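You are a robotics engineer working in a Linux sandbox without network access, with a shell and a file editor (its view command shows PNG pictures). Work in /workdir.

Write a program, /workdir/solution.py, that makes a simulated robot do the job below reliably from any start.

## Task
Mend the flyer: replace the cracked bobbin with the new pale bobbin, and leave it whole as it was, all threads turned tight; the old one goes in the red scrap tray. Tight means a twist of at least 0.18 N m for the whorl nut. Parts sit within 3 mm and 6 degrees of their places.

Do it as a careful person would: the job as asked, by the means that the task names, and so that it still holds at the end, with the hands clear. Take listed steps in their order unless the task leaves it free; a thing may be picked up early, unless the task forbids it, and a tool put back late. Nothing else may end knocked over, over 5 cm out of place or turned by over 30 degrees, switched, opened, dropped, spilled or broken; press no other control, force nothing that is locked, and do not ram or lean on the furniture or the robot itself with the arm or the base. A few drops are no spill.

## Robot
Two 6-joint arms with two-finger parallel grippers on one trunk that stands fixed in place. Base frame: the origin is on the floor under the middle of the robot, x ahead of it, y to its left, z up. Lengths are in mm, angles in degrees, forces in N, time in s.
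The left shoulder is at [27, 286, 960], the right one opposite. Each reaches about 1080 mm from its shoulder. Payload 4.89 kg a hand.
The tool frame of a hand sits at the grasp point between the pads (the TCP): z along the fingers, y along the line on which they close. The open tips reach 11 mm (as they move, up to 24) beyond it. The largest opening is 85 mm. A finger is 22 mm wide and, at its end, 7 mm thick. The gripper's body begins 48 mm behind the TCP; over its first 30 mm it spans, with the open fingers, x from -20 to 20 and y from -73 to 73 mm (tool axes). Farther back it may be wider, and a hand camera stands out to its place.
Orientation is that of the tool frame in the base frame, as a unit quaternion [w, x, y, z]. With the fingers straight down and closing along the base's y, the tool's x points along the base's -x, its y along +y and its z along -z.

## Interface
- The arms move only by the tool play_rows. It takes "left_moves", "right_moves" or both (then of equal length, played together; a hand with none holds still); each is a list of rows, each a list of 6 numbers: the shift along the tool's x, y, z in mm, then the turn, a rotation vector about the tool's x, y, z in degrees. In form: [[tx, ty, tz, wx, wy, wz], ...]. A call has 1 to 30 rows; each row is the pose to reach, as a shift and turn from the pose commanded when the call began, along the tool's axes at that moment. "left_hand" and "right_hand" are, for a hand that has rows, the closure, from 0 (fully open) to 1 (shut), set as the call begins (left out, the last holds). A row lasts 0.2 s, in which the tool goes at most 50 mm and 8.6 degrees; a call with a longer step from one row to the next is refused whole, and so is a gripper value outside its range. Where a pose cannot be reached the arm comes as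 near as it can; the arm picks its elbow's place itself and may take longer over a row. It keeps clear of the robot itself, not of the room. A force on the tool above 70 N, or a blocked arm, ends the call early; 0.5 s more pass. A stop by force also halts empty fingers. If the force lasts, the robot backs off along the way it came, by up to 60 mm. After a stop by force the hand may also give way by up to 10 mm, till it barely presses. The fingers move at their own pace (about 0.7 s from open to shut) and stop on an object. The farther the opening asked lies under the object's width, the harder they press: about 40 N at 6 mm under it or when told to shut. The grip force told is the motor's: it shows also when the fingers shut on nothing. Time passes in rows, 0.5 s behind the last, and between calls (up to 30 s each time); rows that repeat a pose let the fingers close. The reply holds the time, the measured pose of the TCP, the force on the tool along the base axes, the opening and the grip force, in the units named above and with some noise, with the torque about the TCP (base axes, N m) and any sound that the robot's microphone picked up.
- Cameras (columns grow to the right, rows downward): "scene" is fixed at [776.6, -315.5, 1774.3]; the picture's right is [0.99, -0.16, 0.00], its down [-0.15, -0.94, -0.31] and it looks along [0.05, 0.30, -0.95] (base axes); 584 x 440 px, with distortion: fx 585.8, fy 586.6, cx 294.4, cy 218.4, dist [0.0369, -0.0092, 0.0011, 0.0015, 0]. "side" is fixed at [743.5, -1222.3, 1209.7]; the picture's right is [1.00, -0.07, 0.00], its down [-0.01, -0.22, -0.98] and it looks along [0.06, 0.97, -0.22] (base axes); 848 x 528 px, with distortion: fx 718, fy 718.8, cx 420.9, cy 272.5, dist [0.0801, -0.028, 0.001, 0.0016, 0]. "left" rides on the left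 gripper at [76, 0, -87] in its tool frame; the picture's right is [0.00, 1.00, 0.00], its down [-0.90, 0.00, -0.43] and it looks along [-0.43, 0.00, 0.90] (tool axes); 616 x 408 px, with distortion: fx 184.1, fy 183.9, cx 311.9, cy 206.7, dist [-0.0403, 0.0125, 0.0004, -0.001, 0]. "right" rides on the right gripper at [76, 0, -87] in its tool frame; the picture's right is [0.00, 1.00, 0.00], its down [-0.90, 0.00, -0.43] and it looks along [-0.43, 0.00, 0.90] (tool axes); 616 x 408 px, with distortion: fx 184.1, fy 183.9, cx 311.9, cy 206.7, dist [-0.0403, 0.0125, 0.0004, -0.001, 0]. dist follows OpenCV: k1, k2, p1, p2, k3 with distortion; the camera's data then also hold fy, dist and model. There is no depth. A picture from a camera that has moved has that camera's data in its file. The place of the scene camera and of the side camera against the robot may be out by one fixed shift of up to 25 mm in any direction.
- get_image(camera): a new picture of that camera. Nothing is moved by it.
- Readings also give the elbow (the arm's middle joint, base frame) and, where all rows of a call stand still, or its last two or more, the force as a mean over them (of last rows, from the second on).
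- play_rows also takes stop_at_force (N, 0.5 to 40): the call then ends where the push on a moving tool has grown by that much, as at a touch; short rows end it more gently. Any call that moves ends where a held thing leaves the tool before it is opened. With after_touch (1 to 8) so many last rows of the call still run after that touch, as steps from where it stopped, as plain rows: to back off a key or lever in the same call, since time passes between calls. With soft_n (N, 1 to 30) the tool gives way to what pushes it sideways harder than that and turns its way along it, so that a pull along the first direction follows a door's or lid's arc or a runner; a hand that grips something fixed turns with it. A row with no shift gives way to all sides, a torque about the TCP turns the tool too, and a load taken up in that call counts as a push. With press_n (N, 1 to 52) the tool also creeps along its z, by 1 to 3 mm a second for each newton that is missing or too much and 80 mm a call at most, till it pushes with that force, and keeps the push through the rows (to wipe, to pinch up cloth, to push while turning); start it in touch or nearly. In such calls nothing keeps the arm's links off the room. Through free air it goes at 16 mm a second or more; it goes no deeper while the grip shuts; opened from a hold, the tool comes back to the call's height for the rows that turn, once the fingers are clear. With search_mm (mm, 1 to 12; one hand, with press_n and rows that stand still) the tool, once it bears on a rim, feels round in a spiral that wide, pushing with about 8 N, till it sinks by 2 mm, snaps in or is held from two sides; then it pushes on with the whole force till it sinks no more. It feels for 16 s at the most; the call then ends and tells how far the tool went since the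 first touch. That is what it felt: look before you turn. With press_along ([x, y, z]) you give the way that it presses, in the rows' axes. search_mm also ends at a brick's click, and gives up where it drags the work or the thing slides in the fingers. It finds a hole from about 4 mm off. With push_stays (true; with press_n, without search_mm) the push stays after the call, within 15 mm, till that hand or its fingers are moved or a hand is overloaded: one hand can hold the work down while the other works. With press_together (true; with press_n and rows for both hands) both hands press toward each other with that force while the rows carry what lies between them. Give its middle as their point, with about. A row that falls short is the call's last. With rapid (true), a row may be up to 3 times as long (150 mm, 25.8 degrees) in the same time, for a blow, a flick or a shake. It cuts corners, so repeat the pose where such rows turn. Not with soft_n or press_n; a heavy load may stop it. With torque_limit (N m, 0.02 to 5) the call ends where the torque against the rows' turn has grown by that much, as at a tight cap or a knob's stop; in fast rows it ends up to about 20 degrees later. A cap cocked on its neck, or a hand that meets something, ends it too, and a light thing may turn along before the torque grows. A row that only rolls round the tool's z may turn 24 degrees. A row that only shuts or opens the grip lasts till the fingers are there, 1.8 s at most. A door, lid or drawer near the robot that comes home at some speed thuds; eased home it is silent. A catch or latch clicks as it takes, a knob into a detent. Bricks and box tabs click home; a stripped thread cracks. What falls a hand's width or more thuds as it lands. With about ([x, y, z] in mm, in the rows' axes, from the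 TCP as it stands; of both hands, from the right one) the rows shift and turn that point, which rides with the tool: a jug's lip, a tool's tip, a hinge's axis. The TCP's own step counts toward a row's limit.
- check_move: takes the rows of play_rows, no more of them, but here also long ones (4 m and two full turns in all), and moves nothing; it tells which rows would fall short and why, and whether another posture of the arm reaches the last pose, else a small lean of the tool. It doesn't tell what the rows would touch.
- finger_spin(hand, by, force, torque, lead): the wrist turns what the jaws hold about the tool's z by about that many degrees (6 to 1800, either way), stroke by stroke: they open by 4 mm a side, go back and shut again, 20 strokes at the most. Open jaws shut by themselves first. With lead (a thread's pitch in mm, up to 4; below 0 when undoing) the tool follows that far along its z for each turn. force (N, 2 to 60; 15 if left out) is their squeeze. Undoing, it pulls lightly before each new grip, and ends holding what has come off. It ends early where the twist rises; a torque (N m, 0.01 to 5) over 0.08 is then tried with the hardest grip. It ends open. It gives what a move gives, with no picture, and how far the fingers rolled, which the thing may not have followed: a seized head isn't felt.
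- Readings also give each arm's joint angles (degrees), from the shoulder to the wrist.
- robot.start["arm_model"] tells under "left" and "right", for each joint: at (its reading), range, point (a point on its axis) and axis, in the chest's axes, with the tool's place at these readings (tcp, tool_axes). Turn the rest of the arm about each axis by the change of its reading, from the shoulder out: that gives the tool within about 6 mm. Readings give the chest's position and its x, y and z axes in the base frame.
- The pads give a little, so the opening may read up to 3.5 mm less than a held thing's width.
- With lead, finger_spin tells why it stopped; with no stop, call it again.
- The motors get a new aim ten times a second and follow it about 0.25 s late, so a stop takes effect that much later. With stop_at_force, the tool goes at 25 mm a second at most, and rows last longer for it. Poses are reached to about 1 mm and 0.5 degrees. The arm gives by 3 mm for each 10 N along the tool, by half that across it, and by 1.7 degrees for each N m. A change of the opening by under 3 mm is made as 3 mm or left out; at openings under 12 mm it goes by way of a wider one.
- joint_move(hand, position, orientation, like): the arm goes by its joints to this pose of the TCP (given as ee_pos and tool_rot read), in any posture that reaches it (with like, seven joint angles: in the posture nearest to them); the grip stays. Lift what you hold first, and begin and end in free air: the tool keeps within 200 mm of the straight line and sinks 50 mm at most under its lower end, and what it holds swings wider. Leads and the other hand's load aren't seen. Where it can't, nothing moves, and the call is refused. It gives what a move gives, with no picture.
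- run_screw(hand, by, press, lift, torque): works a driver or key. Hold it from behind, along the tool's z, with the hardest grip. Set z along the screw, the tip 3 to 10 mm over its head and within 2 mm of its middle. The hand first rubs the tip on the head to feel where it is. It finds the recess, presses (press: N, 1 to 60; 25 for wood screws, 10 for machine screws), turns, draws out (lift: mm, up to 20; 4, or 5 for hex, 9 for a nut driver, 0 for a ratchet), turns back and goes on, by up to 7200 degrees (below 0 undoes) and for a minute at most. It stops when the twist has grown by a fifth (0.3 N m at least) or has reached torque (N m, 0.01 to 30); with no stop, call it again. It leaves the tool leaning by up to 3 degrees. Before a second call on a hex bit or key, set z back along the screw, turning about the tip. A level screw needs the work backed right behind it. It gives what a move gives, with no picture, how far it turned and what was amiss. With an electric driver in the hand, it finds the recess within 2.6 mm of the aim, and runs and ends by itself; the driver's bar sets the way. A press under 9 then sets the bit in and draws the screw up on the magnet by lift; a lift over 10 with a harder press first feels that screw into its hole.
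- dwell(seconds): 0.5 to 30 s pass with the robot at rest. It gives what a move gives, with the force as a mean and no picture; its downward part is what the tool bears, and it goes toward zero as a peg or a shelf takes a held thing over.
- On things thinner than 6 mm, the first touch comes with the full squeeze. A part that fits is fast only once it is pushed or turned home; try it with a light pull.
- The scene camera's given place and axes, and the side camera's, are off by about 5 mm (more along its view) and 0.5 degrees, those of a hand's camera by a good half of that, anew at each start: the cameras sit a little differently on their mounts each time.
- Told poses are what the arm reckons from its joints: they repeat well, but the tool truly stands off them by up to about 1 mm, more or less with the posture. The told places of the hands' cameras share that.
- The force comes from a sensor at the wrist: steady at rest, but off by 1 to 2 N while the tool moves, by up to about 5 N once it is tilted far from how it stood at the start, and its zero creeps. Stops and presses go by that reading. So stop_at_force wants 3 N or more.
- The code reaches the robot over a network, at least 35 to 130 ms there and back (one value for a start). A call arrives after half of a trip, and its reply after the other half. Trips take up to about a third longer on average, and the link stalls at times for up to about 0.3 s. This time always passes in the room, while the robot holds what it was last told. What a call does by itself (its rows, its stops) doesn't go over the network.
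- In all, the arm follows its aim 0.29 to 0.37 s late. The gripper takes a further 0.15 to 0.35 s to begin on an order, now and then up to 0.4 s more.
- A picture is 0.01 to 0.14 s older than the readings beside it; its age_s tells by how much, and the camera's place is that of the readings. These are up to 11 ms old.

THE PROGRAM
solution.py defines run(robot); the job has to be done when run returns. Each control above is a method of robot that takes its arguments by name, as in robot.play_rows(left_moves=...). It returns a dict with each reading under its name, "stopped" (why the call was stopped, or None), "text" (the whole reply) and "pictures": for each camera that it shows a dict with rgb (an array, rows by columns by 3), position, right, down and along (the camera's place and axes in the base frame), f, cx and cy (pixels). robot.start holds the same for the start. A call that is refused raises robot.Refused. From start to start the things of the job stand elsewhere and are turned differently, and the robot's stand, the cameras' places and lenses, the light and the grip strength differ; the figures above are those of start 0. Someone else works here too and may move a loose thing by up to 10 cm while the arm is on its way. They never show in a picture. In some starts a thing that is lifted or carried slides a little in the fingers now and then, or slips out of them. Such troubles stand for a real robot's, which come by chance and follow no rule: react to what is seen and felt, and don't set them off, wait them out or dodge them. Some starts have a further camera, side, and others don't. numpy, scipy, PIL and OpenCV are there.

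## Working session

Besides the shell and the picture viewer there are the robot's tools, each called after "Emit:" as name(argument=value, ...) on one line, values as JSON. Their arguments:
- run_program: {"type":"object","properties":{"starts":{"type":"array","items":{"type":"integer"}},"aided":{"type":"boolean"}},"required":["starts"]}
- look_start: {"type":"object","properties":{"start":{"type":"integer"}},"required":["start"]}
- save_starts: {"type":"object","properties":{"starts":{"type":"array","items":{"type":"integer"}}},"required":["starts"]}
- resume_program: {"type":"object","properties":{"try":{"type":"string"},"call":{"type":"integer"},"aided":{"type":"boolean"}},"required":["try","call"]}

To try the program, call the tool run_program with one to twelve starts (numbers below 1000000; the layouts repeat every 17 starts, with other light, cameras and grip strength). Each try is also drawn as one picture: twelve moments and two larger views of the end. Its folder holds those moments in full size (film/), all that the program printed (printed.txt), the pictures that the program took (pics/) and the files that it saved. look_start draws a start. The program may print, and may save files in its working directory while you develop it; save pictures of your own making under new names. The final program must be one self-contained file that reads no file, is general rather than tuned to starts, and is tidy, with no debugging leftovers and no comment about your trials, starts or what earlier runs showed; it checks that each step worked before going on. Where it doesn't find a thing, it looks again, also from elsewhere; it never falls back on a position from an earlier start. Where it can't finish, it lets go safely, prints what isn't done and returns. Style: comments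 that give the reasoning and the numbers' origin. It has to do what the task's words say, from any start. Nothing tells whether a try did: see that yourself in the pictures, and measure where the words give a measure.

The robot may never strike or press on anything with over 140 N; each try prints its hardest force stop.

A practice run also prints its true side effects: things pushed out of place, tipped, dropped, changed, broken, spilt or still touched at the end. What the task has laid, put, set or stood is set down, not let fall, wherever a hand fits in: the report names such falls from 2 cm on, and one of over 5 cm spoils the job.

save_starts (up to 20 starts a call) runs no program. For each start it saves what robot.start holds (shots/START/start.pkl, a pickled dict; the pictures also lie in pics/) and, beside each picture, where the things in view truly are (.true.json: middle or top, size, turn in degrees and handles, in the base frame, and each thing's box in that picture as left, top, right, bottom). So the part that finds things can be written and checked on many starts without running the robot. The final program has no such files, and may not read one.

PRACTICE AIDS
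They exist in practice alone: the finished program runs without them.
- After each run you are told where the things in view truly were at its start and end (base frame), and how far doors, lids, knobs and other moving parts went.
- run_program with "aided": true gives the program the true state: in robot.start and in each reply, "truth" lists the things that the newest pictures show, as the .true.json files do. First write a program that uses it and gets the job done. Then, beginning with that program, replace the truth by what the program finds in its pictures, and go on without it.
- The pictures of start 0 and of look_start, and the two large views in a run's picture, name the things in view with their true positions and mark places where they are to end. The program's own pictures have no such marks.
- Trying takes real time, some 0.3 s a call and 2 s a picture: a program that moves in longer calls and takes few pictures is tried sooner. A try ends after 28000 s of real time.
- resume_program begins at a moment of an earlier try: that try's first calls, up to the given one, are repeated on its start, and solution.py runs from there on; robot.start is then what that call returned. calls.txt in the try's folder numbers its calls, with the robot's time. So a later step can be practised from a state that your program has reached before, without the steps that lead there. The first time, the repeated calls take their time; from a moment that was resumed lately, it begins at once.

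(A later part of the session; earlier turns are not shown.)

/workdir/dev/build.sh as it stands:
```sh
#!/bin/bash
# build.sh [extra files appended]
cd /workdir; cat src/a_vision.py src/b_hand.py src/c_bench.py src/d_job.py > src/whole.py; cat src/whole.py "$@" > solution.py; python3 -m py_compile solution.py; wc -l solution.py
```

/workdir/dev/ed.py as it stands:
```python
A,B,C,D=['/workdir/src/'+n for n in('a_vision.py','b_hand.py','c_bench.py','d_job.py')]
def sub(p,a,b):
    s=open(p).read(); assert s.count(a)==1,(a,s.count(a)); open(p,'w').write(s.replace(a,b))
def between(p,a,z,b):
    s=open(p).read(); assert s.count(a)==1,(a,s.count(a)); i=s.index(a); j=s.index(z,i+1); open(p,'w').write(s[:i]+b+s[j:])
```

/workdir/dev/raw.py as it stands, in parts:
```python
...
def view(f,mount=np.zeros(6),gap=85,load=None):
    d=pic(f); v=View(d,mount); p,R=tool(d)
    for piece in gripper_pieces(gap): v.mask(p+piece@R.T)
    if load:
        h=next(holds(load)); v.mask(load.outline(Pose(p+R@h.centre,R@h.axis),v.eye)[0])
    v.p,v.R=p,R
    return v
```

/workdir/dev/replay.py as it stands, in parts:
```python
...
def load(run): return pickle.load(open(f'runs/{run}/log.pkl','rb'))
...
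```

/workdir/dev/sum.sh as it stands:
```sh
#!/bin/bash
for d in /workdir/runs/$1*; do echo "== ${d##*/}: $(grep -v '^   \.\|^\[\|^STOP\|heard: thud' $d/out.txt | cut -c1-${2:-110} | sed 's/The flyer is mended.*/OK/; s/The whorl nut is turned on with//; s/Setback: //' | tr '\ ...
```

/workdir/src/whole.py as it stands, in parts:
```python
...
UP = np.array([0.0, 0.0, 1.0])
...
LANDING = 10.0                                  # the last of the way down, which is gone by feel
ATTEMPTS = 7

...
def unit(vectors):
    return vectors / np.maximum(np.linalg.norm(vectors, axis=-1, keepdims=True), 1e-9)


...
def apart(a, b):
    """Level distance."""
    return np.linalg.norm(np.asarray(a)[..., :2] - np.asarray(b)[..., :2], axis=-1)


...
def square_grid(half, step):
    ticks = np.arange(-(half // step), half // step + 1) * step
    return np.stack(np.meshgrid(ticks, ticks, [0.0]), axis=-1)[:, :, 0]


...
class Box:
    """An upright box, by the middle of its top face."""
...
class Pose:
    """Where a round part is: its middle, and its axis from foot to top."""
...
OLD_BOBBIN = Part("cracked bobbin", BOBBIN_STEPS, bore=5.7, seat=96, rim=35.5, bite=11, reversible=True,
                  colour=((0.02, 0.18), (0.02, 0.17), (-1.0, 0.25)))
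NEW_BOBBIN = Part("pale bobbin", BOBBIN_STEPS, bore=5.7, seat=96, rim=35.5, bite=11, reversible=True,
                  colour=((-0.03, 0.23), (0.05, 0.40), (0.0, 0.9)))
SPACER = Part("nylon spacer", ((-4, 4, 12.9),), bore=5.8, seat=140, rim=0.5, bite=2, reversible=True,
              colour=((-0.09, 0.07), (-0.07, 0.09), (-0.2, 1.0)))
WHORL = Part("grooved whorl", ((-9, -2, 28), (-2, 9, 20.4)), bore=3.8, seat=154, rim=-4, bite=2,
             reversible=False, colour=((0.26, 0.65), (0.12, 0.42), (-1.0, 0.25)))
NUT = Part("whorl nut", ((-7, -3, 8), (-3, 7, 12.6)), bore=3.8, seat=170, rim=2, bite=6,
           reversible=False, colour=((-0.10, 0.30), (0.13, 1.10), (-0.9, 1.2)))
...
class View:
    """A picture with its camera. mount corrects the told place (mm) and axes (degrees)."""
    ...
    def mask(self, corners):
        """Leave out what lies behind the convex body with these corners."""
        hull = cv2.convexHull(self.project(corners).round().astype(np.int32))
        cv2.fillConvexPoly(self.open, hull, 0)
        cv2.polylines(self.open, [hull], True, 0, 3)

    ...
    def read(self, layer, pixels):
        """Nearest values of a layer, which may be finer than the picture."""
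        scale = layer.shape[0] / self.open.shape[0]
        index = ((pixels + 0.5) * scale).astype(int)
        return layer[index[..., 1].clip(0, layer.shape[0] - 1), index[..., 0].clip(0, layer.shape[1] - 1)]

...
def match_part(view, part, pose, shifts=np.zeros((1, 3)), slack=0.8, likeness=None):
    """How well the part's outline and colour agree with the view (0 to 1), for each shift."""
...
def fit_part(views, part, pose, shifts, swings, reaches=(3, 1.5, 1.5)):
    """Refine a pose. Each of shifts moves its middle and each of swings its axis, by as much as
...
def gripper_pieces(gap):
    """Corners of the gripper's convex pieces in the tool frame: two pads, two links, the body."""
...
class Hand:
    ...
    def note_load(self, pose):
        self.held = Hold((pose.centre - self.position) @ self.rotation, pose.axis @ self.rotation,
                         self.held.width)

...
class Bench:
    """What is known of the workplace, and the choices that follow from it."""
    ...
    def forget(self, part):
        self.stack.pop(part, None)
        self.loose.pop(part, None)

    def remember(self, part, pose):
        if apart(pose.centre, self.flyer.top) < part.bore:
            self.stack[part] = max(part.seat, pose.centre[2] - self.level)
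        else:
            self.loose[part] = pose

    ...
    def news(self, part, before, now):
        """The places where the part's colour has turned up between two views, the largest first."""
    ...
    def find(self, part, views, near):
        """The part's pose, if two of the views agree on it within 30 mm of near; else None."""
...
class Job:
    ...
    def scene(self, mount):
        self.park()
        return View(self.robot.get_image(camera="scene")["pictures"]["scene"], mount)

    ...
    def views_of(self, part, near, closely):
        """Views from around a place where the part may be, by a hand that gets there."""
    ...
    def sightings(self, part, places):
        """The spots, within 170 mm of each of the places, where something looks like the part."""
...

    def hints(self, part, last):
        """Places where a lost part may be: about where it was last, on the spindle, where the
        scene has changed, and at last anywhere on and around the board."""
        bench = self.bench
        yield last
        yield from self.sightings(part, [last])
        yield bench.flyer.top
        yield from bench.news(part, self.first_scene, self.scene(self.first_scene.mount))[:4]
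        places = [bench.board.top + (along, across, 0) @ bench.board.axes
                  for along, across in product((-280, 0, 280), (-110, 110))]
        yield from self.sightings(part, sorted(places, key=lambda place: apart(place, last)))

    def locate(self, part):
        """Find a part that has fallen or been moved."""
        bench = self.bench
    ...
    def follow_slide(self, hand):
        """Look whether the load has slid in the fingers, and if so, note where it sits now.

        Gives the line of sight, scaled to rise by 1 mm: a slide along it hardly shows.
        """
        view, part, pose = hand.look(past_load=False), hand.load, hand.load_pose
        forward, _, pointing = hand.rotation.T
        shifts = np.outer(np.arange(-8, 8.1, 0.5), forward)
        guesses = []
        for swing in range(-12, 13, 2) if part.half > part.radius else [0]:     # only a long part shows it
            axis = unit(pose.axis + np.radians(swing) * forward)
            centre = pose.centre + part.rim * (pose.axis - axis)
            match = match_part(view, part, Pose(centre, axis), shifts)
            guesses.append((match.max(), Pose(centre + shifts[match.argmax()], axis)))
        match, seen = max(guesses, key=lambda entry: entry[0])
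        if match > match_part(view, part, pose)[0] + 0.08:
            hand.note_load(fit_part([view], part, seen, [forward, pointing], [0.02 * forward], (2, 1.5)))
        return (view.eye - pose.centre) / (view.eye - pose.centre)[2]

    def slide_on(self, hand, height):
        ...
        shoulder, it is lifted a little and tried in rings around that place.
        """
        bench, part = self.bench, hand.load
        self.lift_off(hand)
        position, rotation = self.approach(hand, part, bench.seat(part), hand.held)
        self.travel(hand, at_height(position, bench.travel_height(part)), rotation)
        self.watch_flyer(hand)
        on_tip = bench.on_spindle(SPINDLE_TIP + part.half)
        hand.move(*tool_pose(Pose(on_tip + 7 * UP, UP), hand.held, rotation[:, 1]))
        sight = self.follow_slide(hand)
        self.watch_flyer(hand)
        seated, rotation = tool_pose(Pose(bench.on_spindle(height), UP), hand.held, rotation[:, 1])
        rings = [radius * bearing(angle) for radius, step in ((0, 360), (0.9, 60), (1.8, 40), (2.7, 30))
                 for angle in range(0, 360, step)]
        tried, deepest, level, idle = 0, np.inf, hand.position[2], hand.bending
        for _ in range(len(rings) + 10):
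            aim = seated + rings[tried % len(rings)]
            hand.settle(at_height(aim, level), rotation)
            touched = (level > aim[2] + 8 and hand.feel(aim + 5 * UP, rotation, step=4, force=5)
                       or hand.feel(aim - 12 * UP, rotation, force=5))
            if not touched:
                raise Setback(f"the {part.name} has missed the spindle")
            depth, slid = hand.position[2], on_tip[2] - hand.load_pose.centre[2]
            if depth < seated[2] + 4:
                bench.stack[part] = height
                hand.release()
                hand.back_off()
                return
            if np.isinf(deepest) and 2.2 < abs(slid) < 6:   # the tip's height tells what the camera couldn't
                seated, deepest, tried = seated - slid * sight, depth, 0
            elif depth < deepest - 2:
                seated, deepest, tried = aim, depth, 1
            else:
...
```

```bash
cd /workdir && awk '/^   \. 401 /,/^   \. 553 /' runs/045_start238/out.txt | grep -E 'feel|track|^   \. 40[1-6]' | sed -E 's/ t[0-9.]+ r / /; s/<slide_on//; s/ M-?[0-9.]+ gap/ g/; s/ j-?[0-9.]+.*//' | cut -c1-120 | head -70; python3 - <<'EOF'
import pickle,cv2,numpy as np,sys
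sys.path[:0]=['/workdir/src']
from whole import *
L=pickle.load(open('/workdir/runs/045_start238/log.pkl','rb'))
ims=[]
for e in L:
    if 398<=e['n']<=407:
        print(e['n'],e['tag'],e['p'],e['R'].round(2).tolist(),e['truth']['pale bobbin'],e['gap'])
        ims.append(cv2.resize(e['pic']['rgb'][100:330,200:420,::-1].copy(),None,fx=2.5,fy=2.5,interpolation=cv2.INTER_CUBIC))
cv2.imwrite('/tmp/a.png',np.hstack(ims[:3]))
EOF
```

```text
   . 401 move<travel n4 p[485.4, 169.0, 1030.8] F[0.0, 0.3, -1.1] g56.0/41.3
   . 402 move<travel n10 p[768.1, -44.6, 1028.5] F[-0.4, 0.6, -0.9] g56.0/42.0
[403-403 t827.0] track[Box([768.5 -44.6 776. ],134.6)] -> True 
   . 404 move<put_on n1 p[767.7, -44.1, 1018.0] F[0.2, 0.3, -0.6] g56.0/41.9
[406-406 t828.4] track[Box([768.7 -44.8 776. ],134.6)] -> True 
   . 409 move<feel n20 p[774.1, -47.7, 978.4] F[-0.6, 0.6, -1.4] g56.0/41.6
   . 413 move<feel n20 p[773.4, -47.3, 973.7] F[-0.2, 0.9, -0.7] g56.0/41.6
   . 417 move<feel n20 p[773.1, -47.0, 968.2] F[-0.6, 0.6, -1.1] g56.0/41.3
   . 420 move<feel n20 p[772.8, -47.6, 969.4] F[-1.7, 2.1, -1.7] g56.0/41.6
   . 424 move<feel n20 p[772.5, -46.7, 963.8] F[-0.2, 0.4, -0.8] g56.0/42.1
   . 428 move<feel n19 p[773.0, -46.9, 964.1] F[-1.0, 0.5, -0.7] g56.0/41.8
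   . 432 move<feel n19 p[771.5, -46.2, 955.4] F[0.5, 1.2, -1.6] g56.0/41.8
   . 435 move<feel n17 p[771.7, -46.4, 957.6] F[-0.3, 1.4, -1.1] g56.0/41.3
   . 439 move<feel n17 p[771.0, -45.7, 950.1] F[-0.5, 0.1, -1.0] g56.0/41.9
   . 443 move<feel n15 p[770.7, -45.7, 942.6] F[-0.9, 1.6, -0.1] g56.0/41.7
   . 447 move<feel n14 p[770.1, -44.9, 899.4] F[-0.9, 0.9, 1.3] g56.0/42.2
   . 451 move<feel n3 p[769.3, -45.4, 899.4] F[0.2, 0.6, 0.0] g56.0/42.0
   . 455 move<feel n3 p[770.3, -44.8, 899.5] F[-0.5, 0.3, -0.5] g56.0/41.7
   . 459 move<feel n3 p[768.9, -45.0, 898.9] F[0.2, 0.6, 0.3] g56.0/41.5
   . 463 move<feel n3 p[769.9, -44.7, 899.0] F[0.0, 0.2, 0.4] g56.0/41.9
   . 467 move<feel n3 p[769.7, -43.9, 898.8] F[0.2, -0.3, 0.4] g56.0/41.7
   . 471 move<feel n3 p[769.4, -45.6, 898.7] F[0.5, 1.0, 0.7] g56.0/41.4
   . 475 move<feel n2 p[769.6, -45.3, 898.7] F[0.1, 1.0, 0.3] g56.0/41.7
   . 479 move<feel n2 p[769.8, -44.3, 898.6] F[-0.2, -0.3, 0.2] g56.0/42.0
   . 483 move<feel n2 p[770.4, -44.5, 898.8] F[-0.1, -0.3, -0.5] g56.0/41.8
   . 487 move<feel n2 p[769.2, -44.6, 898.4] F[0.1, 0.1, 0.7] g56.0/41.5
   . 491 move<feel n2 p[769.8, -44.0, 898.6] F[-0.1, -0.5, 0.2] g56.0/41.8
   . 494 move<feel n2 p[769.8, -44.0, 898.3] F[0.1, -0.7, 0.4] g56.0/41.6
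   . 498 move<feel n2 p[769.5, -45.2, 898.4] F[0.2, 0.4, 0.1] g56.0/41.8
   . 502 move<feel n2 p[770.2, -45.2, 898.5] F[0.0, 0.1, 0.0] g56.0/41.6
   . 506 move<feel n3 p[769.4, -44.7, 898.2] F[0.2, 0.3, 0.0] g56.0/41.7
   . 509 move<feel n2 p[768.8, -44.6, 898.0] F[0.4, -0.3, 0.1] g56.0/41.6
   . 513 move<feel n2 p[769.5, -45.3, 898.2] F[0.6, 0.2, -0.1] g56.0/41.3
   . 516 move<feel n2 p[770.2, -45.2, 898.1] F[-0.1, 0.0, 0.5] g56.0/41.9
   . 520 move<feel n2 p[770.5, -44.6, 897.9] F[0.0, 0.0, 0.2] g56.0/42.2
   . 524 move<feel n2 p[769.1, -44.9, 898.0] F[0.2, 0.0, 0.4] g56.0/41.6
   . 528 move<feel n2 p[770.2, -45.7, 898.3] F[-1.5, 2.9, -0.2] g56.0/41.1
   . 532 move<feel n3 p[770.6, -45.1, 897.9] F[-0.1, 0.3, -0.2] g56.0/41.3
   . 536 move<feel n2 p[770.4, -44.7, 898.2] F[-0.4, -0.1, -0.5] g56.0/41.5
   . 540 move<feel n2 p[769.2, -45.0, 898.1] F[0.5, -0.1, -0.1] g56.0/41.9
   . 544 move<feel n2 p[769.5, -45.6, 897.7] F[-0.2, 1.5, -0.7] g56.0/41.4
   . 547 move<feel n2 p[770.2, -45.6, 897.9] F[0.5, 0.8, -0.2] g56.0/42.5
   . 550 move<feel n2 p[769.7, -44.4, 897.7] F[0.0, 0.2, -0.2] g56.0/41.9
   . 552 move<feel<lift_off n20 p[769.6, -44.8, 999.1] F[0.1, -0.1, -0.9] g56.0/41.5
   . 553 move<feel<lift_off n3 p[770.1, -44.7, 1014.1] F[-0.1, 0.0, -0.9] g56.0/41.4
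399 pick<fetch<put_on [485.5 169.2 832.5] [[-0.71, -0.71, -0.0], [-0.71, 0.71, 0.0], [0.0, 0.0, -1.0]] {'name': 'pale bobbin', 'centre': [486.0, 170.0, 788.0], 'size': [56.0, 53.0, 80.0], 'yaw': 135.0, 'tilt': 0, 'foot_top_z': [748.0, 828.0]} 56.0
403 watch_flyer<slide_on<put_on [ 768.1  -44.6 1028.5] [[-0.86, 0.5, -0.0], [0.5, 0.86, 0.0], [0.0, 0.0, -1.0]] {'name': 'pale bobbin', 'centre': [768.0, -45.0, 973.0], 'size': [56.0, 53.0, 80.0], 'yaw': 59.0, 'tilt': 1, 'foot_top_z': [933.0, 1014.0]} 56.0
405 follow_slide<slide_on<put_on [ 767.7  -44.1 1018. ] [[-0.87, 0.49, 0.01], [0.49, 0.87, 0.01], [-0.0, 0.01, -1.0]] {'name': 'pale bobbin', 'centre': [768.0, -44.0, 963.0], 'size': [56.0, 53.0, 80.0], 'yaw': 60.0, 'tilt': 1, 'foot_top_z': [922.0, 1003.0]} 56.0
406 watch_flyer<slide_on<put_on [ 767.7  -44.1 1018. ] [[-0.87, 0.49, 0.01], [0.49, 0.87, 0.01], [-0.0, 0.01, -1.0]] {'name': 'pale bobbin', 'centre': [768.0, -44.0, 962.0], 'size': [56.0, 53.0, 80.0], 'yaw': 60.0, 'tilt': 1, 'foot_top_z': [922.0, 1003.0]} 56.0
```

View /tmp/a.png

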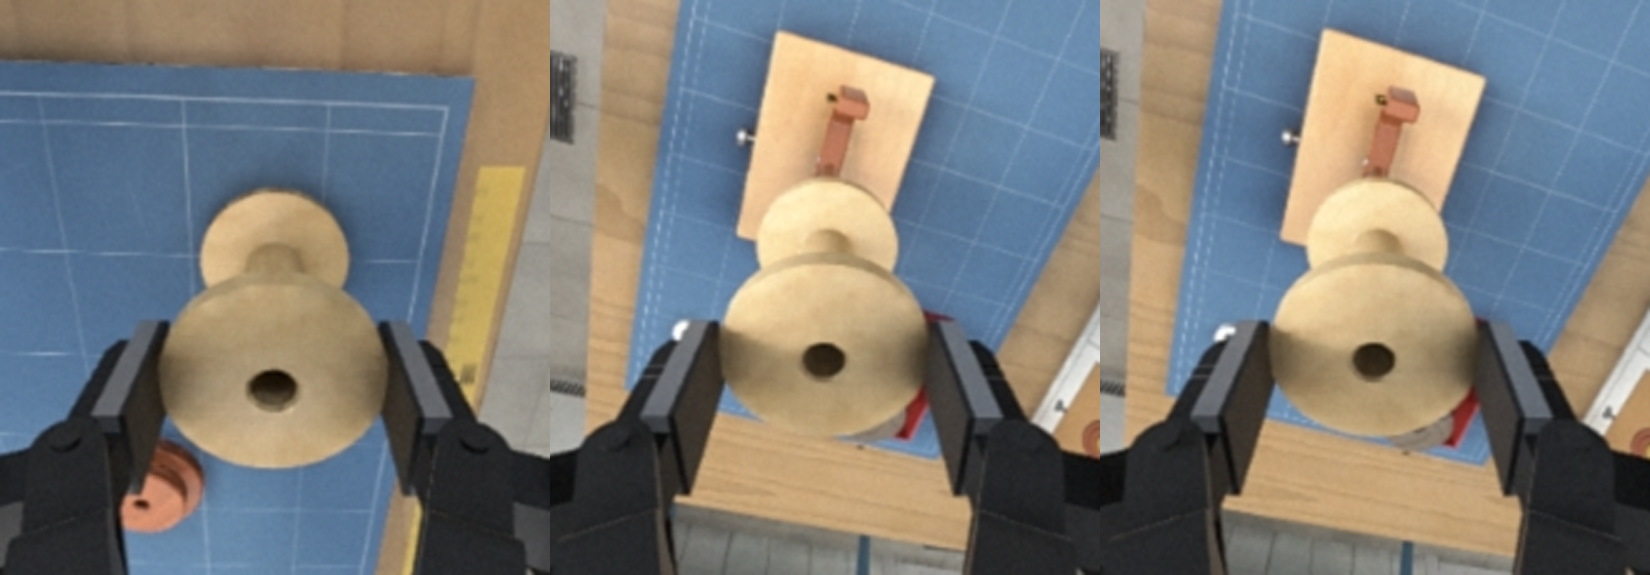

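```bash
cd /workdir && cat > dev/slides.py <<'EOF'
import pickle,glob,numpy as np,sys,re
np.set_printoptions(suppress=True,precision=1,linewidth=200)
out=[]
for f in sorted(glob.glob('/workdir/runs/*/log.pkl')):
    try: L=pickle.load(open(f,'rb'))
    except Exception: continue
    T=open(f[:-7]+'out.txt').read()
    picks=[(int(m[1]),m[2],m[3],m[4],float(m[5])) for m in re.finditer(r'-(\d+) t\S+ pick\[\w+,([a-z ]+),.*-> True.* held Hold\(\[(.*?)\],\[(.*?)\],([\d.]+)',T)]
    for e in L:
        if isinstance(e,dict) and e.get('tag','').startswith('follow_slide'):
            ps=[p for p in picks if p[0]<e['n']]
            if not ps or ps[-1][1] not in e['truth']: continue
            n,name,c,a,w=ps[-1]; c=np.array(c.split(),float); a=np.array(a.split(),float)
            t=e['truth'][name]; true=(np.array(t['centre'])-e['p'])@e['R']
            out.append(dict(run=f.split('/')[-2],e=e,name=name,c=c,a=a,w=w,true=true,tilt=t['tilt']))
            if np.linalg.norm(true-c)>2.2 or t['tilt']>2: print(out[-1]['run'],e['n'],name,'held',c,'axis',a,'slide',true-c,'tilt',t['tilt'])
print(len(out)); pickle.dump(out,open('/tmp/slides.pkl','wb'))
EOF
python3 dev/slides.py
```

```text
Traceback (most recent call last):
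  File "/workdir/dev/slides.py", line 7, in <module>
    T=open(f[:-7]+'out.txt').read()
      ~~~~^^^^^^^^^^^^^^^^^^
FileNotFoundError: [Errno 2] No such file or directory: '/workdir/runs/007_start3/out.txt'
```

```bash
cd /workdir && python3 - <<'EOF'
s=open('dev/slides.py').read()
s=s.replace("""    try: L=pickle.load(open(f,'rb'))
    except Exception: continue
    T=open(f[:-7]+'out.txt').read()
""","""    try: L=pickle.load(open(f,'rb')); T=open(f[:-7]+'out.txt').read()
    except Exception: continue
""")
open('dev/slides.py','w').write(s)
EOF
python3 dev/slides.py; ls -la runs/045_start238/
```

```text
045_start238 405 pale bobbin held [-0.7 -0.4 44.5] axis [ 0.  0. -1.] slide [ 0.6  0.2 10.5] tilt 1
045_start238 636 nylon spacer held [-0.1 -0.6 22. ] axis [-0. -0. -1.] slide [-0.3  0.8  2.7] tilt 0
045_start243 210 pale bobbin held [-0.1 -0.3 44.7] axis [ 0.  0. -1.] slide [-2.6 -0.1 -5.2] tilt 0
045_start245 269 pale bobbin held [ 0.6  0.4 45.1] axis [-0. -0. -1.] slide [-0.8 -0.2 -0.6] tilt 180
68
total 113920
drwxr-xr-x   4 agent agent      4096 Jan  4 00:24 .
drwxr-xr-x 162 agent agent      4096 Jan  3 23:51 ..
-rw-r--r--   1 agent agent     17218 Jan  1  1970 calls.txt
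drwxr-xr-x   2 agent agent      4096 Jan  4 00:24 film
-rw-r--r--   1 agent agent   1433695 Jan  1  1970 film.png
-rw-r--r--   1 agent agent 114986391 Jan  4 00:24 log.pkl
-rw-r--r--   1 agent agent     86669 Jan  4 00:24 out.txt
drwxr-xr-x   2 agent agent     12288 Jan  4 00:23 pics
-rw-r--r--   1 agent agent         0 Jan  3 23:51 printed.txt
-rw-r--r--   1 agent agent     87468 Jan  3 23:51 solution.py
```

```bash
cd /workdir && cat > dev/t_slide.py <<'EOF'
import pickle,sys,numpy as np,time
sys.path[:0]=['/workdir/src']
from whole import *
np.set_printoptions(suppress=True,precision=1,linewidth=200)
S=pickle.load(open('/tmp/slides.pkl','rb')); P={p.name:p for p in (NEW_BOBBIN,SPACER,WHORL,NUT)}
def old(view,part,pose,R):
    forward,_,pointing=R.T
    shifts=np.outer(np.arange(-8,8.1,0.5),forward); guesses=[]
    for swing in range(-12,13,2) if part.half>part.radius else [0]:
        axis=unit(pose.axis+np.radians(swing)*forward); centre=pose.centre+part.rim*(pose.axis-axis)
        match=match_part(view,part,Pose(centre,axis),shifts); guesses.append((match.max(),Pose(centre+shifts[match.argmax()],axis)))
    match,seen=max(guesses,key=lambda e:e[0])
    if match>match_part(view,part,pose)[0]+0.08: return fit_part([view],part,seen,[forward,pointing],[0.02*forward],(2,1.5))
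    return pose
def new(view,part,pose,R,pen=0.004,spr=2,spen=0.004):
    forward,_,pointing=R.T
    shifts=square_grid(12,0.75).reshape(-1,3)[:,:2]@[forward,pointing]; guesses=[]
    for swing in range(-12,13,2) if part.half>part.radius else [0]:
        axis=unit(pose.axis+np.radians(swing)*forward); centre=pose.centre+part.rim*(pose.axis-axis)
        match=match_part(view,part,Pose(centre,axis),shifts)-pen*np.linalg.norm(shifts,axis=1)-spen*abs(swing); guesses.append((match.max(),Pose(centre+shifts[match.argmax()],axis)))
    match,seen=max(guesses,key=lambda e:e[0])
    if match>match_part(view,part,pose)[0]+0.06: return fit_part([view],part,seen,[spr*forward,spr*pointing],[0.02*forward],(2,1.5))
    return pose
rng=np.random.default_rng(0); res={}
M={'old':old,'new':new,'new8':lambda *a:new(*a,pen=0.008,spen=0.008),'new0':lambda *a:new(*a,pen=0.001,spr=4)}
for s in S:
    e=s['e']; part=P[s['name']]; R=e['R']; view=View(e['pic'],e['mount'])
    for piece in gripper_pieces(e['gap']): view.mask(e['p']+piece@R.T)
    slid=np.linalg.norm(s['true']-s['c'])>2.2; ref=s['true'] if slid else s['c']
    offs=[s['c']-ref]+[r*np.array([np.cos(t),0,np.sin(t)]) for r,t in zip(rng.uniform(2,10,3),rng.uniform(0,6.28,3))]
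    for i,o in enumerate(offs):
        pose=Pose(e['p']+R@(ref+o),R@unit(s['a']))
        for k,f in M.items():
            q=f(view,part,pose,R); err=(q.centre-part.half*q.axis)-(e['p']+R@ref-part.half*pose.axis)
            res.setdefault((part.name,i>0,k),[]).append((np.linalg.norm(err[:2]),abs(err[2]),np.degrees(np.arccos(min(1,q.axis@pose.axis)))))
            if slid and i==0: print(s['run'],part.name,k,err)
for k,v in sorted(res.items()): v=np.array(v); print(k,len(v),'mean',v.mean(0),'max',v.max(0))
EOF
time python3 dev/t_slide.py
```

```text
045_start238 pale bobbin old [-0.6  0.  10.4]
045_start238 pale bobbin new [ 0.1 -0.2 -1.1]
045_start238 pale bobbin new8 [ 0.1 -0.2 -1.1]
045_start238 pale bobbin new0 [ 0.1 -0.2 -1.1]
045_start238 nylon spacer old [ 0.8 -0.6 -0.6]
045_start238 nylon spacer new [ 2.2 -0.2 -2.6]
045_start238 nylon spacer new8 [ 2.2 -0.2 -2.6]
045_start238 nylon spacer new0 [ 2.  -0.3 -2.3]
045_start243 pale bobbin old [-0.3  0.2 -4.3]
045_start243 pale bobbin new [-0.1  0.1 -1.8]
045_start243 pale bobbin new8 [-0.1  0.1 -1.8]
045_start243 pale bobbin new0 [-0.1  0.1 -1.8]
('grooved whorl', False, 'new') 15 mean [0.2 0.3 0.3] max [1.5 1.7 2.9]
('grooved whorl', False, 'new0') 15 mean [0.2 0.3 0.3] max [1.5 1.7 3. ]
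('grooved whorl', False, 'new8') 15 mean [0.2 0.3 0.3] max [1.5 1.7 2.9]
('grooved whorl', False, 'old') 15 mean [0.1 0.1 0.1] max [1.1 1.7 1. ]
('grooved whorl', True, 'new') 45 mean [0.6 0.7 0.9] max [1.8 3.  3.4]
('grooved whorl', True, 'new0') 45 mean [0.6 0.7 0.8] max [1.8 3.  3.4]
('grooved whorl', True, 'new8') 45 mean [0.6 0.7 0.9] max [1.8 3.  3.4]
('grooved whorl', True, 'old') 45 mean [1.9 2.7 1.1] max [7.3 9.7 4.6]
('nylon spacer', False, 'new') 15 mean [0.8 1.1 0.3] max [2.8 4.1 1.7]
('nylon spacer', False, 'new0') 15 mean [0.8 1.1 0.4] max [3.4 4.5 4.2]
('nylon spacer', False, 'new8') 15 mean [0.8 1.  0.2] max [2.8 4.1 1.3]
('nylon spacer', False, 'old') 15 mean [0.1 0.1 0. ] max [1.2 0.6 0.3]
('nylon spacer', True, 'new') 45 mean [1.6 2.3 1.5] max [3.5 5.2 6.4]
('nylon spacer', True, 'new0') 45 mean [1.5 2.  1.6] max [3.6 5.  7.1]
('nylon spacer', True, 'new8') 45 mean [1.6 2.2 1.5] max [3.6 5.2 6.4]
('nylon spacer', True, 'old') 45 mean [2.2 3.3 1.4] max [8.2 8.1 6.3]
('pale bobbin', False, 'new') 26 mean [0.5 0.4 0.2] max [1.6 1.8 0.7]
('pale bobbin', False, 'new0') 26 mean [0.4 0.4 0.2] max [1.5 1.8 0.7]
('pale bobbin', False, 'new8') 26 mean [0.4 0.4 0.2] max [1.6 1.8 0.7]
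('pale bobbin', False, 'old') 26 mean [0.5 0.8 0.4] max [ 1.6 10.4  4.1]
('pale bobbin', True, 'new') 78 mean [0.7 0.6 0.2] max [2.  1.9 0.8]
('pale bobbin', True, 'new0') 78 mean [0.7 0.6 0.2] max [2.  1.8 0.8]
('pale bobbin', True, 'new8') 78 mean [0.7 0.6 0.2] max [2.  1.9 0.8]
('pale bobbin', True, 'old') 78 mean [1.4 2.4 1.5] max [23.6  8.5 11.8]
('whorl nut', False, 'new') 12 mean [0.2 0.2 0.5] max [0.9 1.  2.6]
('whorl nut', False, 'new0') 12 mean [0.2 0.2 0.5] max [0.9 1.1 2.8]
('whorl nut', False, 'new8') 12 mean [0.2 0.1 0.5] max [0.9 1.  2.6]
('whorl nut', False, 'old') 12 mean [0.3 0.1 0.6] max [1.5 0.4 3.4]
('whorl nut', True, 'new') 36 mean [0.6 0.8 1.3] max [3.7 5.1 2.7]
('whorl nut', True, 'new0') 36 mean [0.7 0.6 1.5] max [3.7 5.1 2.9]
('whorl nut', True, 'new8') 36 mean [0.7 0.8 1.3] max [3.7 5.1 2.7]
('whorl nut', True, 'old') 36 mean [1.7 2.  1.4] max [9.4 8.1 6. ]
real	3m4.931s
user	4m47.080s
sys	0m1.173s
```

```bash
cd /workdir && sed '/^rng=/,$d' dev/t_slide.py > dev/t_slide2.py && cat >> dev/t_slide2.py <<'EOF'
import dataclasses
V=[]
for s in S:
    if s['name']!='nylon spacer' or np.linalg.norm(s['true']-s['c'])>2.2: continue
    e=s['e']; view=View(e['pic'],e['mount'])
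    for piece in gripper_pieces(e['gap']): view.mask(e['p']+piece@e['R'].T)
    V.append((s,e,view))
for r,b in ((12.9,5.8),(12.6,5.8),(12.6,5.6),(12.4,5.6),(12.4,5.8)):
    part=dataclasses.replace(SPACER,steps=((-4,4,r),),bore=b); E=[];m=[]
    for s,e,view in V:
        R=e['R']; pose=Pose(e['p']+R@s['c'],R@unit(s['a'])); m.append(match_part(view,part,pose)[0])
        q=new(view,part,Pose(pose.centre+4*R[:,0],pose.axis),R,pen=0); q0=new(view,part,pose,R)
        E.append([((q.centre-pose.centre)@R)[2],((q0.centre-pose.centre)@R)[2]])
    E=np.array(E); print(r,b,'match',np.round(np.mean(m),2),'\n  free',E[:,0],E[:,0].mean().round(1),'\n  kept',E[:,1])
print([(s['true']-s['c'])[2].round(1) for s,e,v in V])
import cv2
cv2.imwrite('/tmp/a.png',np.vstack([np.hstack([cv2.resize(e['pic']['rgb'][185:275,267:357,::-1].copy(),None,fx=3,fy=3,interpolation=cv2.INTER_CUBIC) for s,e,v in V[i:i+5]]) for i in (0,5)]))
EOF
python3 dev/t_slide2.py
```

```text
12.9 5.8 match 0.59 
  free [ 2.   1.3  0.2  1.3  0.4  3.9  1.3  1.3  1.7  4.9  3.5  5.2  0.7 -2.5] 1.8 
  kept [2.  0.  0.  1.6 0.  3.4 0.  0.  0.  3.1 0.  4.1 0.  0. ]
12.6 5.8 match 0.61 
  free [-0.8 -0.7 -1.4 -0.2 -0.7  1.7  0.3 -0.5 -0.5  1.8  2.2  3.6 -0.8  0.6] 0.3 
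  kept [-0.3  0.   0.  -0.8 -1.1  0.   0.   0.   0.   0.   0.   2.8  0.   0. ]
12.6 5.6 match 0.59 
  free [-0.6 -1.7 -2.3 -0.3 -1.6  1.6 -0.5 -0.2 -0.8  1.   2.   1.8 -0.6 -5.8] -0.6 
  kept [ 0.8  0.   0.  -0.1 -1.4  0.   0.   0.   0.   0.   0.   2.9  0.   0. ]
12.4 5.6 match 0.59 
  free [-1.3 -2.4 -3.  -2.5 -2.6  0.8 -1.8 -1.7 -2.5 -0.9  0.4  1.2 -2.6 -6.4] -1.8 
  kept [-0.7  0.   0.  -2.  -1.9  0.   0.   0.   0.   0.   0.   2.   0.   0. ]
12.4 5.8 match 0.61 
  free [-1.4 -1.9 -2.7 -1.7 -2.4  1.2 -0.5 -1.7 -1.8 -0.5  3.3  3.3 -2.8 -2.7] -0.9 
  kept [-1.5  0.   0.  -1.6 -1.8  0.   0.   0.   0.   0.   0.   2.6  0.   0. ]
[np.float64(1.0), np.float64(-0.0), np.float64(0.6), np.float64(0.7), np.float64(0.3), np.float64(-0.0), np.float64(0.3), np.float64(-0.3), np.float64(0.3), np.float64(-0.5), np.float64(-0.0), np.float64(0.2), np.float64(-0.3), np.float64(0.4)]
```

View /tmp/a.png

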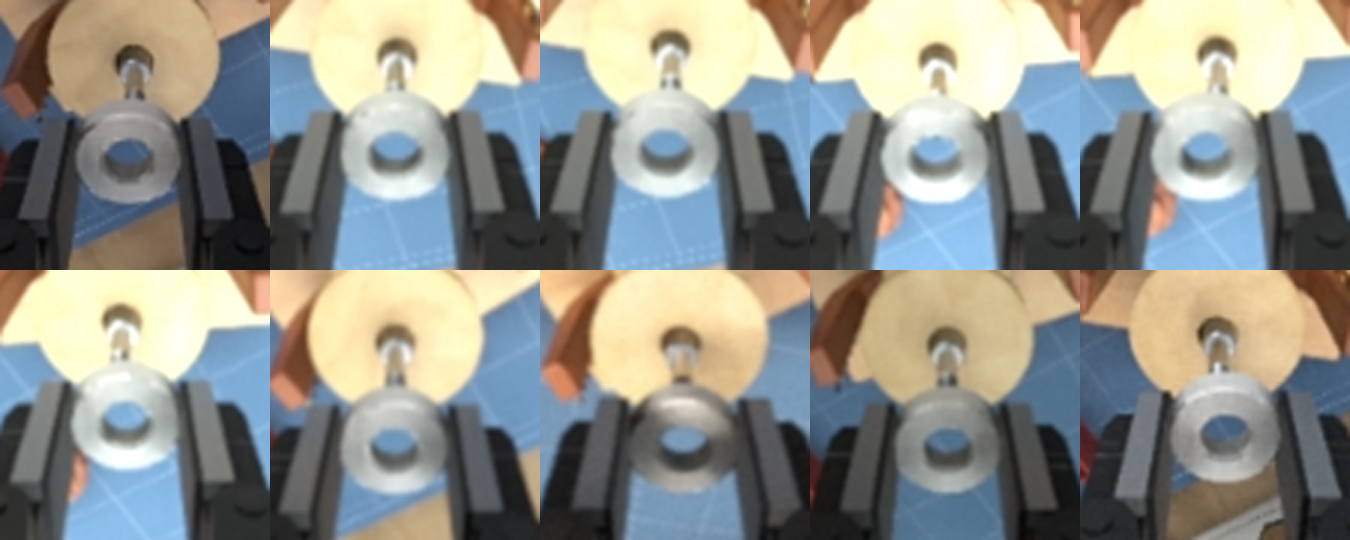

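```bash
cd /workdir && python3 - <<'EOF'
import sys; sys.path.insert(0,'dev')
from ed import *
sub(A,'((-4, 4, 12.9),)','((-4, 4, 12.65),)')
sub(A,'ATTEMPTS = 7','ATTEMPTS = 12')
between(D,'''        shifts = np.outer(np.arange(-8, 8.1, 0.5), forward)
''','''        return (view.eye - pose.centre) /''','''        shifts = square_grid(12, 0.75).reshape(-1, 3)[:, :2] @ [forward, pointing]      # along the pads
        guesses = []
        for swing in range(-12, 13, 2) if part.half > part.radius else [0]:     # only a long part shows it
            axis = unit(pose.axis + np.radians(swing) * forward)
            centre = pose.centre + part.rim * (pose.axis - axis)
            match = match_part(view, part, Pose(centre, axis), shifts)
            match -= 0.005 * (np.linalg.norm(shifts, axis=1) + abs(swing))      # a short slide is likelier
            guesses.append((match.max(), Pose(centre + shifts[match.argmax()], axis)))
        match, seen = max(guesses, key=lambda entry: entry[0])
        if match > match_part(view, part, pose)[0] + 0.07:
            hand.note_load(fit_part([view], part, seen, [2 * forward, 2 * pointing], [0.02 * forward], (2, 1.5)))
''')
sub(D,'Pose(on_tip + 7 * UP, UP)','Pose(on_tip + 12 * UP, UP)')
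sub(D,'''            if depth < seated[2] + 4:
''','''            if depth < seated[2] + max(4, part.half / 3):       # so low, it is past all that can catch it
''')
between(D,'''    def hints(self, part, last):''','''        places = [bench.board.top +''','''    def hints(self, part, last):
        """Places where a lost part may be: about where it was last, on the spindle, where the scene
        has changed, propped on something nearby, and at last anywhere on and around the board."""
        bench = self.bench
        yield last
        yield from self.sightings(part, [last])
        yield bench.flyer.top
        yield from bench.news(part, self.first_scene, self.scene(self.first_scene.mount))[:4]
        views = self.views_of(part, last, closely=False)
        for spot in sorted(last + square_grid(120, 60).reshape(-1, 3), key=lambda spot: apart(spot, last)):
            pose = bench.find(part, views, spot)
            if pose:
                yield pose.centre
''')
EOF
dev/build.sh dev/harness.py; cat > dev/t_prop.py <<'EOF'
import pickle,sys,numpy as np,time
sys.path[:0]=['/workdir/src']
from whole import *
L=pickle.load(open('/workdir/runs/045_start238/log.pkl','rb'))
E=[e for e in L if 171<=e['n']<=181]; views=[]
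for e in E:
    v=View(e['pic'],e['mount']); views.append(v)
    for piece in gripper_pieces(e['gap']): v.mask(e['p']+piece@e['R'].T)
b=Bench(*[Box(t.copy(),y,s) for t,y,s in e['bench']])
for part in (NUT,WHORL,SPACER,OLD_BOBBIN): b.forget(part); b.remember(part,Pose(np.array(e['truth'][part.name]['centre']),UP))
last=np.array([838.8,74.3,1030]); t=time.time()
for spot in sorted(last + square_grid(120, 60).reshape(-1, 3), key=lambda spot: apart(spot, last)):
    p=b.find(NEW_BOBBIN,views,spot)
    if p: print(spot,p,round(time.time()-t))
print(len(views),time.time()-t)
EOF
python3 dev/t_prop.py
```

```text
1719 solution.py
[ 838.8   14.3 1030. ] Pose(centre=array([810.76586392,  30.29995374, 790.15471151]), axis=array([-0.46210892, -0.76990588,  0.44011394])) 20
[ 778.8   14.3 1030. ] Pose(centre=array([810.74141482,  30.29925662, 790.18686625]), axis=array([-0.46248991, -0.76932862,  0.44072276])) 59
4 230.5880811214447
```

Emit:
run_program(starts=[247,248,249,250,251,252,253,254,255], aided=true)

```text
start 247: the program ran to its end; ended at 591 s after 356 calls; force stops 0; side effects: none; picture: runs/046_start247/film.png
truly, at the start (base frame, mm): spinning flyer middle [693.0, -88.0, 836.0], turned -92.0 degrees; pale bobbin middle [682.0, 119.0, 788.0], turned -92.0 degrees; grooved whorl middle [699.0, -88.0, 902.0], turned -92.0 degrees; whorl nut middle [699.0, -88.0, 918.0], turned -92.0 degrees; cracked bobbin middle [699.0, -88.0, 844.0], turned -92.0 degrees; red scrap tray top [944.0, -248.0, 752.0], turned -138.0 degrees
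truly, at the end (base frame, mm): spinning flyer middle [691.0, -87.0, 836.0], turned -93.0 degrees; pale bobbin middle [698.0, -87.0, 844.0], turned -47.0 degrees; grooved whorl middle [697.0, -88.0, 902.0], turned -97.0 degrees; whorl nut middle [698.0, -88.0, 918.0], turned -68.0 degrees; cracked bobbin middle [941.0, -247.0, 792.0], turned -122.0 degrees; red scrap tray top [944.0, -248.0, 752.0], turned -138.0 degrees

start 248: the program ran to its end; ended at 74 s after 44 calls; force stops 0; side effects: none; picture: runs/046_start248/film.png
truly, at the start (base frame, mm): spinning flyer middle [715.0, -127.0, 836.0], turned -47.0 degrees; pale bobbin middle [590.0, 114.0, 788.0], turned 174.0 degrees; grooved whorl middle [719.0, -123.0, 902.0], turned -47.0 degrees; whorl nut middle [719.0, -123.0, 918.0], turned -47.0 degrees; cracked bobbin middle [719.0, -123.0, 844.0], turned -47.0 degrees; red scrap tray top [896.0, -235.0, 752.0], turned -133.0 degrees
truly, at the end (base frame, mm): spinning flyer middle [715.0, -127.0, 836.0], turned -47.0 degrees; pale bobbin middle [590.0, 114.0, 788.0], turned 174.0 degrees; grooved whorl middle [719.0, -123.0, 902.0], turned -47.0 degrees; whorl nut middle [719.0, -123.0, 918.0], turned -47.0 degrees; cracked bobbin middle [719.0, -123.0, 844.0], turned -47.0 degrees; red scrap tray top [896.0, -235.0, 752.0], turned -133.0 degrees

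start 249: the program ran to its end; ended at 578 s after 341 calls; force stops 0; side effects: none; picture: runs/046_start249/film.png
truly, at the start (base frame, mm): spinning flyer middle [685.0, -18.0, 836.0], turned -97.0 degrees; pale bobbin middle [706.0, 227.0, 788.0], turned -97.0 degrees; nylon spacer middle [692.0, -19.0, 888.0], turned -97.0 degrees; grooved whorl middle [692.0, -19.0, 902.0], turned -97.0 degrees; whorl nut middle [692.0, -19.0, 918.0], turned -97.0 degrees; cracked bobbin middle [692.0, -19.0, 844.0], turned -97.0 degrees; red scrap tray top [935.0, -167.0, 752.0], turned -135.0 degrees
truly, at the end (base frame, mm): spinning flyer middle [685.0, -18.0, 836.0], turned -97.0 degrees; pale bobbin middle [692.0, -19.0, 844.0], turned -72.0 degrees; nylon spacer middle [692.0, -19.0, 888.0], turned -96.0 degrees; grooved whorl middle [691.0, -19.0, 902.0], turned -78.0 degrees; whorl nut middle [692.0, -19.0, 918.0], turned -66.0 degrees; cracked bobbin middle [937.0, -165.0, 792.0], turned -142.0 degrees; red scrap tray top [935.0, -167.0, 752.0], turned -135.0 degrees

start 250: the program ran to its end; ended at 682 s after 392 calls; force stops 0; side effects: none; picture: runs/046_start250/film.png
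truly, at the start (base frame, mm): spinning flyer middle [608.0, -58.0, 836.0], turned -71.0 degrees; pale bobbin middle [707.0, 117.0, 788.0], turned -81.0 degrees; nylon spacer middle [614.0, -55.0, 888.0], turned -71.0 degrees; grooved whorl middle [614.0, -55.0, 902.0], turned -71.0 degrees; whorl nut middle [614.0, -55.0, 918.0], turned -71.0 degrees; cracked bobbin middle [614.0, -55.0, 844.0], turned -71.0 degrees; red scrap tray top [907.0, -182.0, 752.0], turned -134.0 degrees
truly, at the end (base frame, mm): spinning flyer middle [608.0, -57.0, 836.0], turned -71.0 degrees; pale bobbin middle [614.0, -55.0, 844.0], turned -20.0 degrees; nylon spacer middle [614.0, -55.0, 888.0], turned -61.0 degrees; grooved whorl middle [614.0, -54.0, 902.0], turned -41.0 degrees; whorl nut middle [614.0, -55.0, 918.0], turned -12.0 degrees; cracked bobbin middle [904.0, -181.0, 792.0], turned -86.0 degrees; red scrap tray top [907.0, -182.0, 752.0], turned -134.0 degrees

start 251: the program ran to its end; ended at 670 s after 382 calls; force stops 0; side effects: none; picture: runs/046_start251/film.png
truly, at the start (base frame, mm): spinning flyer middle [754.0, 172.0, 836.0], turned -103.0 degrees; pale bobbin middle [692.0, 334.0, 788.0], turned -140.0 degrees; nylon spacer middle [760.0, 170.0, 888.0], turned -103.0 degrees; grooved whorl middle [760.0, 170.0, 902.0], turned -103.0 degrees; whorl nut middle [760.0, 170.0, 918.0], turned -103.0 degrees; cracked bobbin middle [760.0, 170.0, 844.0], turned -103.0 degrees; red scrap tray top [948.0, -37.0, 752.0], turned -137.0 degrees
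truly, at the end (base frame, mm): spinning flyer middle [754.0, 173.0, 836.0], turned -104.0 degrees; pale bobbin middle [760.0, 172.0, 844.0], turned -85.0 degrees; nylon spacer middle [760.0, 171.0, 888.0], turned -104.0 degrees; grooved whorl middle [760.0, 171.0, 902.0], turned -105.0 degrees; whorl nut middle [760.0, 171.0, 918.0], turned -50.0 degrees; cracked bobbin middle [947.0, -38.0, 792.0], turned -59.0 degrees; red scrap tray top [948.0, -37.0, 752.0], turned -137.0 degrees

start 252: the program ran to its end; ended at 674 s after 383 calls; force stops 0; side effects: none; picture: runs/046_start252/film.png
truly, at the start (base frame, mm): spinning flyer middle [726.0, 5.0, 836.0], turned -23.0 degrees; pale bobbin middle [606.0, 237.0, 788.0], turned 135.0 degrees; nylon spacer middle [728.0, 11.0, 888.0], turned -23.0 degrees; grooved whorl middle [728.0, 11.0, 902.0], turned -23.0 degrees; whorl nut middle [728.0, 11.0, 918.0], turned -23.0 degrees; cracked bobbin middle [728.0, 11.0, 844.0], turned -23.0 degrees; red scrap tray top [871.0, -117.0, 752.0], turned -136.0 degrees; blue work board middle [668.0, 20.0, 744.0], turned -46.0 degrees
truly, at the end (base frame, mm): spinning flyer middle [725.0, 5.0, 836.0], turned -21.0 degrees; pale bobbin middle [727.0, 11.0, 844.0], turned 90.0 degrees; nylon spacer middle [727.0, 11.0, 888.0], turned -46.0 degrees; grooved whorl middle [727.0, 11.0, 902.0], turned -16.0 degrees; whorl nut middle [727.0, 11.0, 918.0], turned 18.0 degrees; cracked bobbin middle [871.0, -119.0, 792.0], turned -36.0 degrees; red scrap tray top [871.0, -117.0, 752.0], turned -136.0 degrees

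start 253: the program ran to its end; ended at 808 s after 441 calls; force stops 0; side effects: none; picture: runs/046_start253/film.png
truly, at the start (base frame, mm): spinning flyer middle [798.0, -75.0, 836.0], turned -38.0 degrees; pale bobbin middle [712.0, 109.0, 788.0], turned -151.0 degrees; nylon spacer middle [802.0, -70.0, 888.0], turned -38.0 degrees; grooved whorl middle [802.0, -70.0, 902.0], turned -38.0 degrees; whorl nut middle [802.0, -70.0, 918.0], turned -38.0 degrees; cracked bobbin middle [802.0, -70.0, 844.0], turned -38.0 degrees; red scrap tray top [909.0, -193.0, 752.0], turned -132.0 degrees
truly, at the end (base frame, mm): spinning flyer middle [799.0, -76.0, 836.0], turned -39.0 degrees; pale bobbin middle [802.0, -71.0, 844.0], turned 165.0 degrees; nylon spacer middle [803.0, -71.0, 888.0], turned -39.0 degrees; grooved whorl middle [803.0, -71.0, 902.0], turned -39.0 degrees; whorl nut middle [803.0, -71.0, 918.0], turned -140.0 degrees; cracked bobbin middle [907.0, -194.0, 792.0], turned -43.0 degrees; red scrap tray top [909.0, -193.0, 752.0], turned -132.0 degrees

start 254: the program ran to its end; ended at 699 s after 381 calls; force stops 0; side effects: none; picture: runs/046_start254/film.png
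truly, at the start (base frame, mm): spinning flyer middle [720.0, 0.0, 836.0], turned -21.0 degrees; pale bobbin middle [652.0, 272.0, 788.0], turned -97.0 degrees; nylon spacer middle [723.0, 6.0, 888.0], turned -21.0 degrees; grooved whorl middle [723.0, 6.0, 902.0], turned -21.0 degrees; whorl nut middle [723.0, 6.0, 918.0], turned -21.0 degrees; cracked bobbin middle [723.0, 6.0, 844.0], turned -21.0 degrees; red scrap tray top [985.0, -125.0, 752.0], turned -133.0 degrees
truly, at the end (base frame, mm): spinning flyer middle [720.0, 0.0, 836.0], turned -21.0 degrees; pale bobbin middle [723.0, 6.0, 844.0], turned -113.0 degrees; nylon spacer middle [723.0, 6.0, 888.0], turned -20.0 degrees; grooved whorl middle [722.0, 6.0, 902.0], turned -67.0 degrees; whorl nut middle [722.0, 6.0, 918.0], turned 40.0 degrees; cracked bobbin middle [981.0, -126.0, 792.0], turned -6.0 degrees; red scrap tray top [985.0, -125.0, 752.0], turned -133.0 degrees

start 255: the program ran to its end; ended at 616 s after 351 calls; force stops 0; side effects: none; picture: runs/046_start255/film.png
truly, at the start (base frame, mm): spinning flyer middle [764.0, -48.0, 836.0], turned -45.0 degrees; pale bobbin middle [856.0, 84.0, 788.0], turned 9.0 degrees; nylon spacer middle [768.0, -44.0, 888.0], turned -45.0 degrees; grooved whorl middle [768.0, -44.0, 902.0], turned -45.0 degrees; whorl nut middle [768.0, -44.0, 918.0], turned -45.0 degrees; cracked bobbin middle [768.0, -44.0, 844.0], turned -45.0 degrees; red scrap tray top [953.0, -111.0, 752.0], turned -137.0 degrees
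truly, at the end (base frame, mm): spinning flyer middle [764.0, -48.0, 836.0], turned -46.0 degrees; pale bobbin middle [769.0, -44.0, 844.0], turned -30.0 degrees; nylon spacer middle [768.0, -44.0, 888.0], turned -59.0 degrees; grooved whorl middle [768.0, -44.0, 902.0], turned -50.0 degrees; whorl nut middle [768.0, -44.0, 918.0], turned 6.0 degrees; cracked bobbin middle [952.0, -111.0, 792.0], turned -30.0 degrees; red scrap tray top [953.0, -111.0, 752.0], turned -137.0 degrees
```

```bash
cd /workdir && python3 dev/odd.py 046
```

```text
046_start247 ['The whorl nut is turned on with 0.37 N m.', 'cpu 41 calls 356 pics 56 clock 591.2'] DONE
046_start248 ['cpu 10 calls 44 pics 16 clock 74.3'] FAILED
     41 Stopped: the flyer's nut is not where it should be. Not done: take off the whorl nut, take off the grooved whorl, take off the nyl
046_start249 ['The whorl nut is turned on with 0.38 N m.', 'cpu 40 calls 341 pics 56 clock 577.5'] DONE
046_start250 ['The whorl nut is turned on with 0.38 N m.', 'cpu 66 calls 392 pics 69 clock 682.2'] DONE
     244 [213-245 t411.4] locate[grooved whorl] -> None truth [754.0,
046_start251 ['The whorl nut is turned on with 0.40 N m.', 'cpu 45 calls 382 pics 62 clock 670.2'] DONE
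     379 [355-380 t653.0] locate[cracked bobbin] -> None truth [947.0
046_start252 ['The whorl nut is turned on with 0.39 N m.', 'cpu 54 calls 383 pics 70 clock 674.0'] DONE
     187 Setback: the nylon spacer was not between the fingers as they shut.
     219 [188-220 t381.7] locate[nylon spacer] -> None truth [521.0, 
046_start253 ['The whorl nut is turned on with 0.40 N m.', 'cpu 95 calls 441 pics 79 clock 807.9'] DONE
     260 STOP stopped in row 4 (right hand): the held thing left the tool; the commanded pose is now the measured one
     260 NOTE 260 move<travel<slide_on heard: thud
     261 Setback: the whorl nut has slipped out of the fingers.
     283 Setback: the whorl nut has slipped out of the fingers.
     331 [305-331 t582.0] hand_over[right] -> left 
046_start254 ['The whorl nut is turned on with 0.39 N m.', 'cpu 66 calls 381 pics 68 clock 698.6'] DONE
     235 STOP stopped in row 3 (left hand): the held thing left the tool; the commanded pose is now the measured one
     236 Setback: the grooved whorl has slipped out of the fingers.
046_start255 ['The whorl nut is turned on with 0.37 N m.', 'cpu 43 calls 351 pics 57 clock 615.8'] DONE
```

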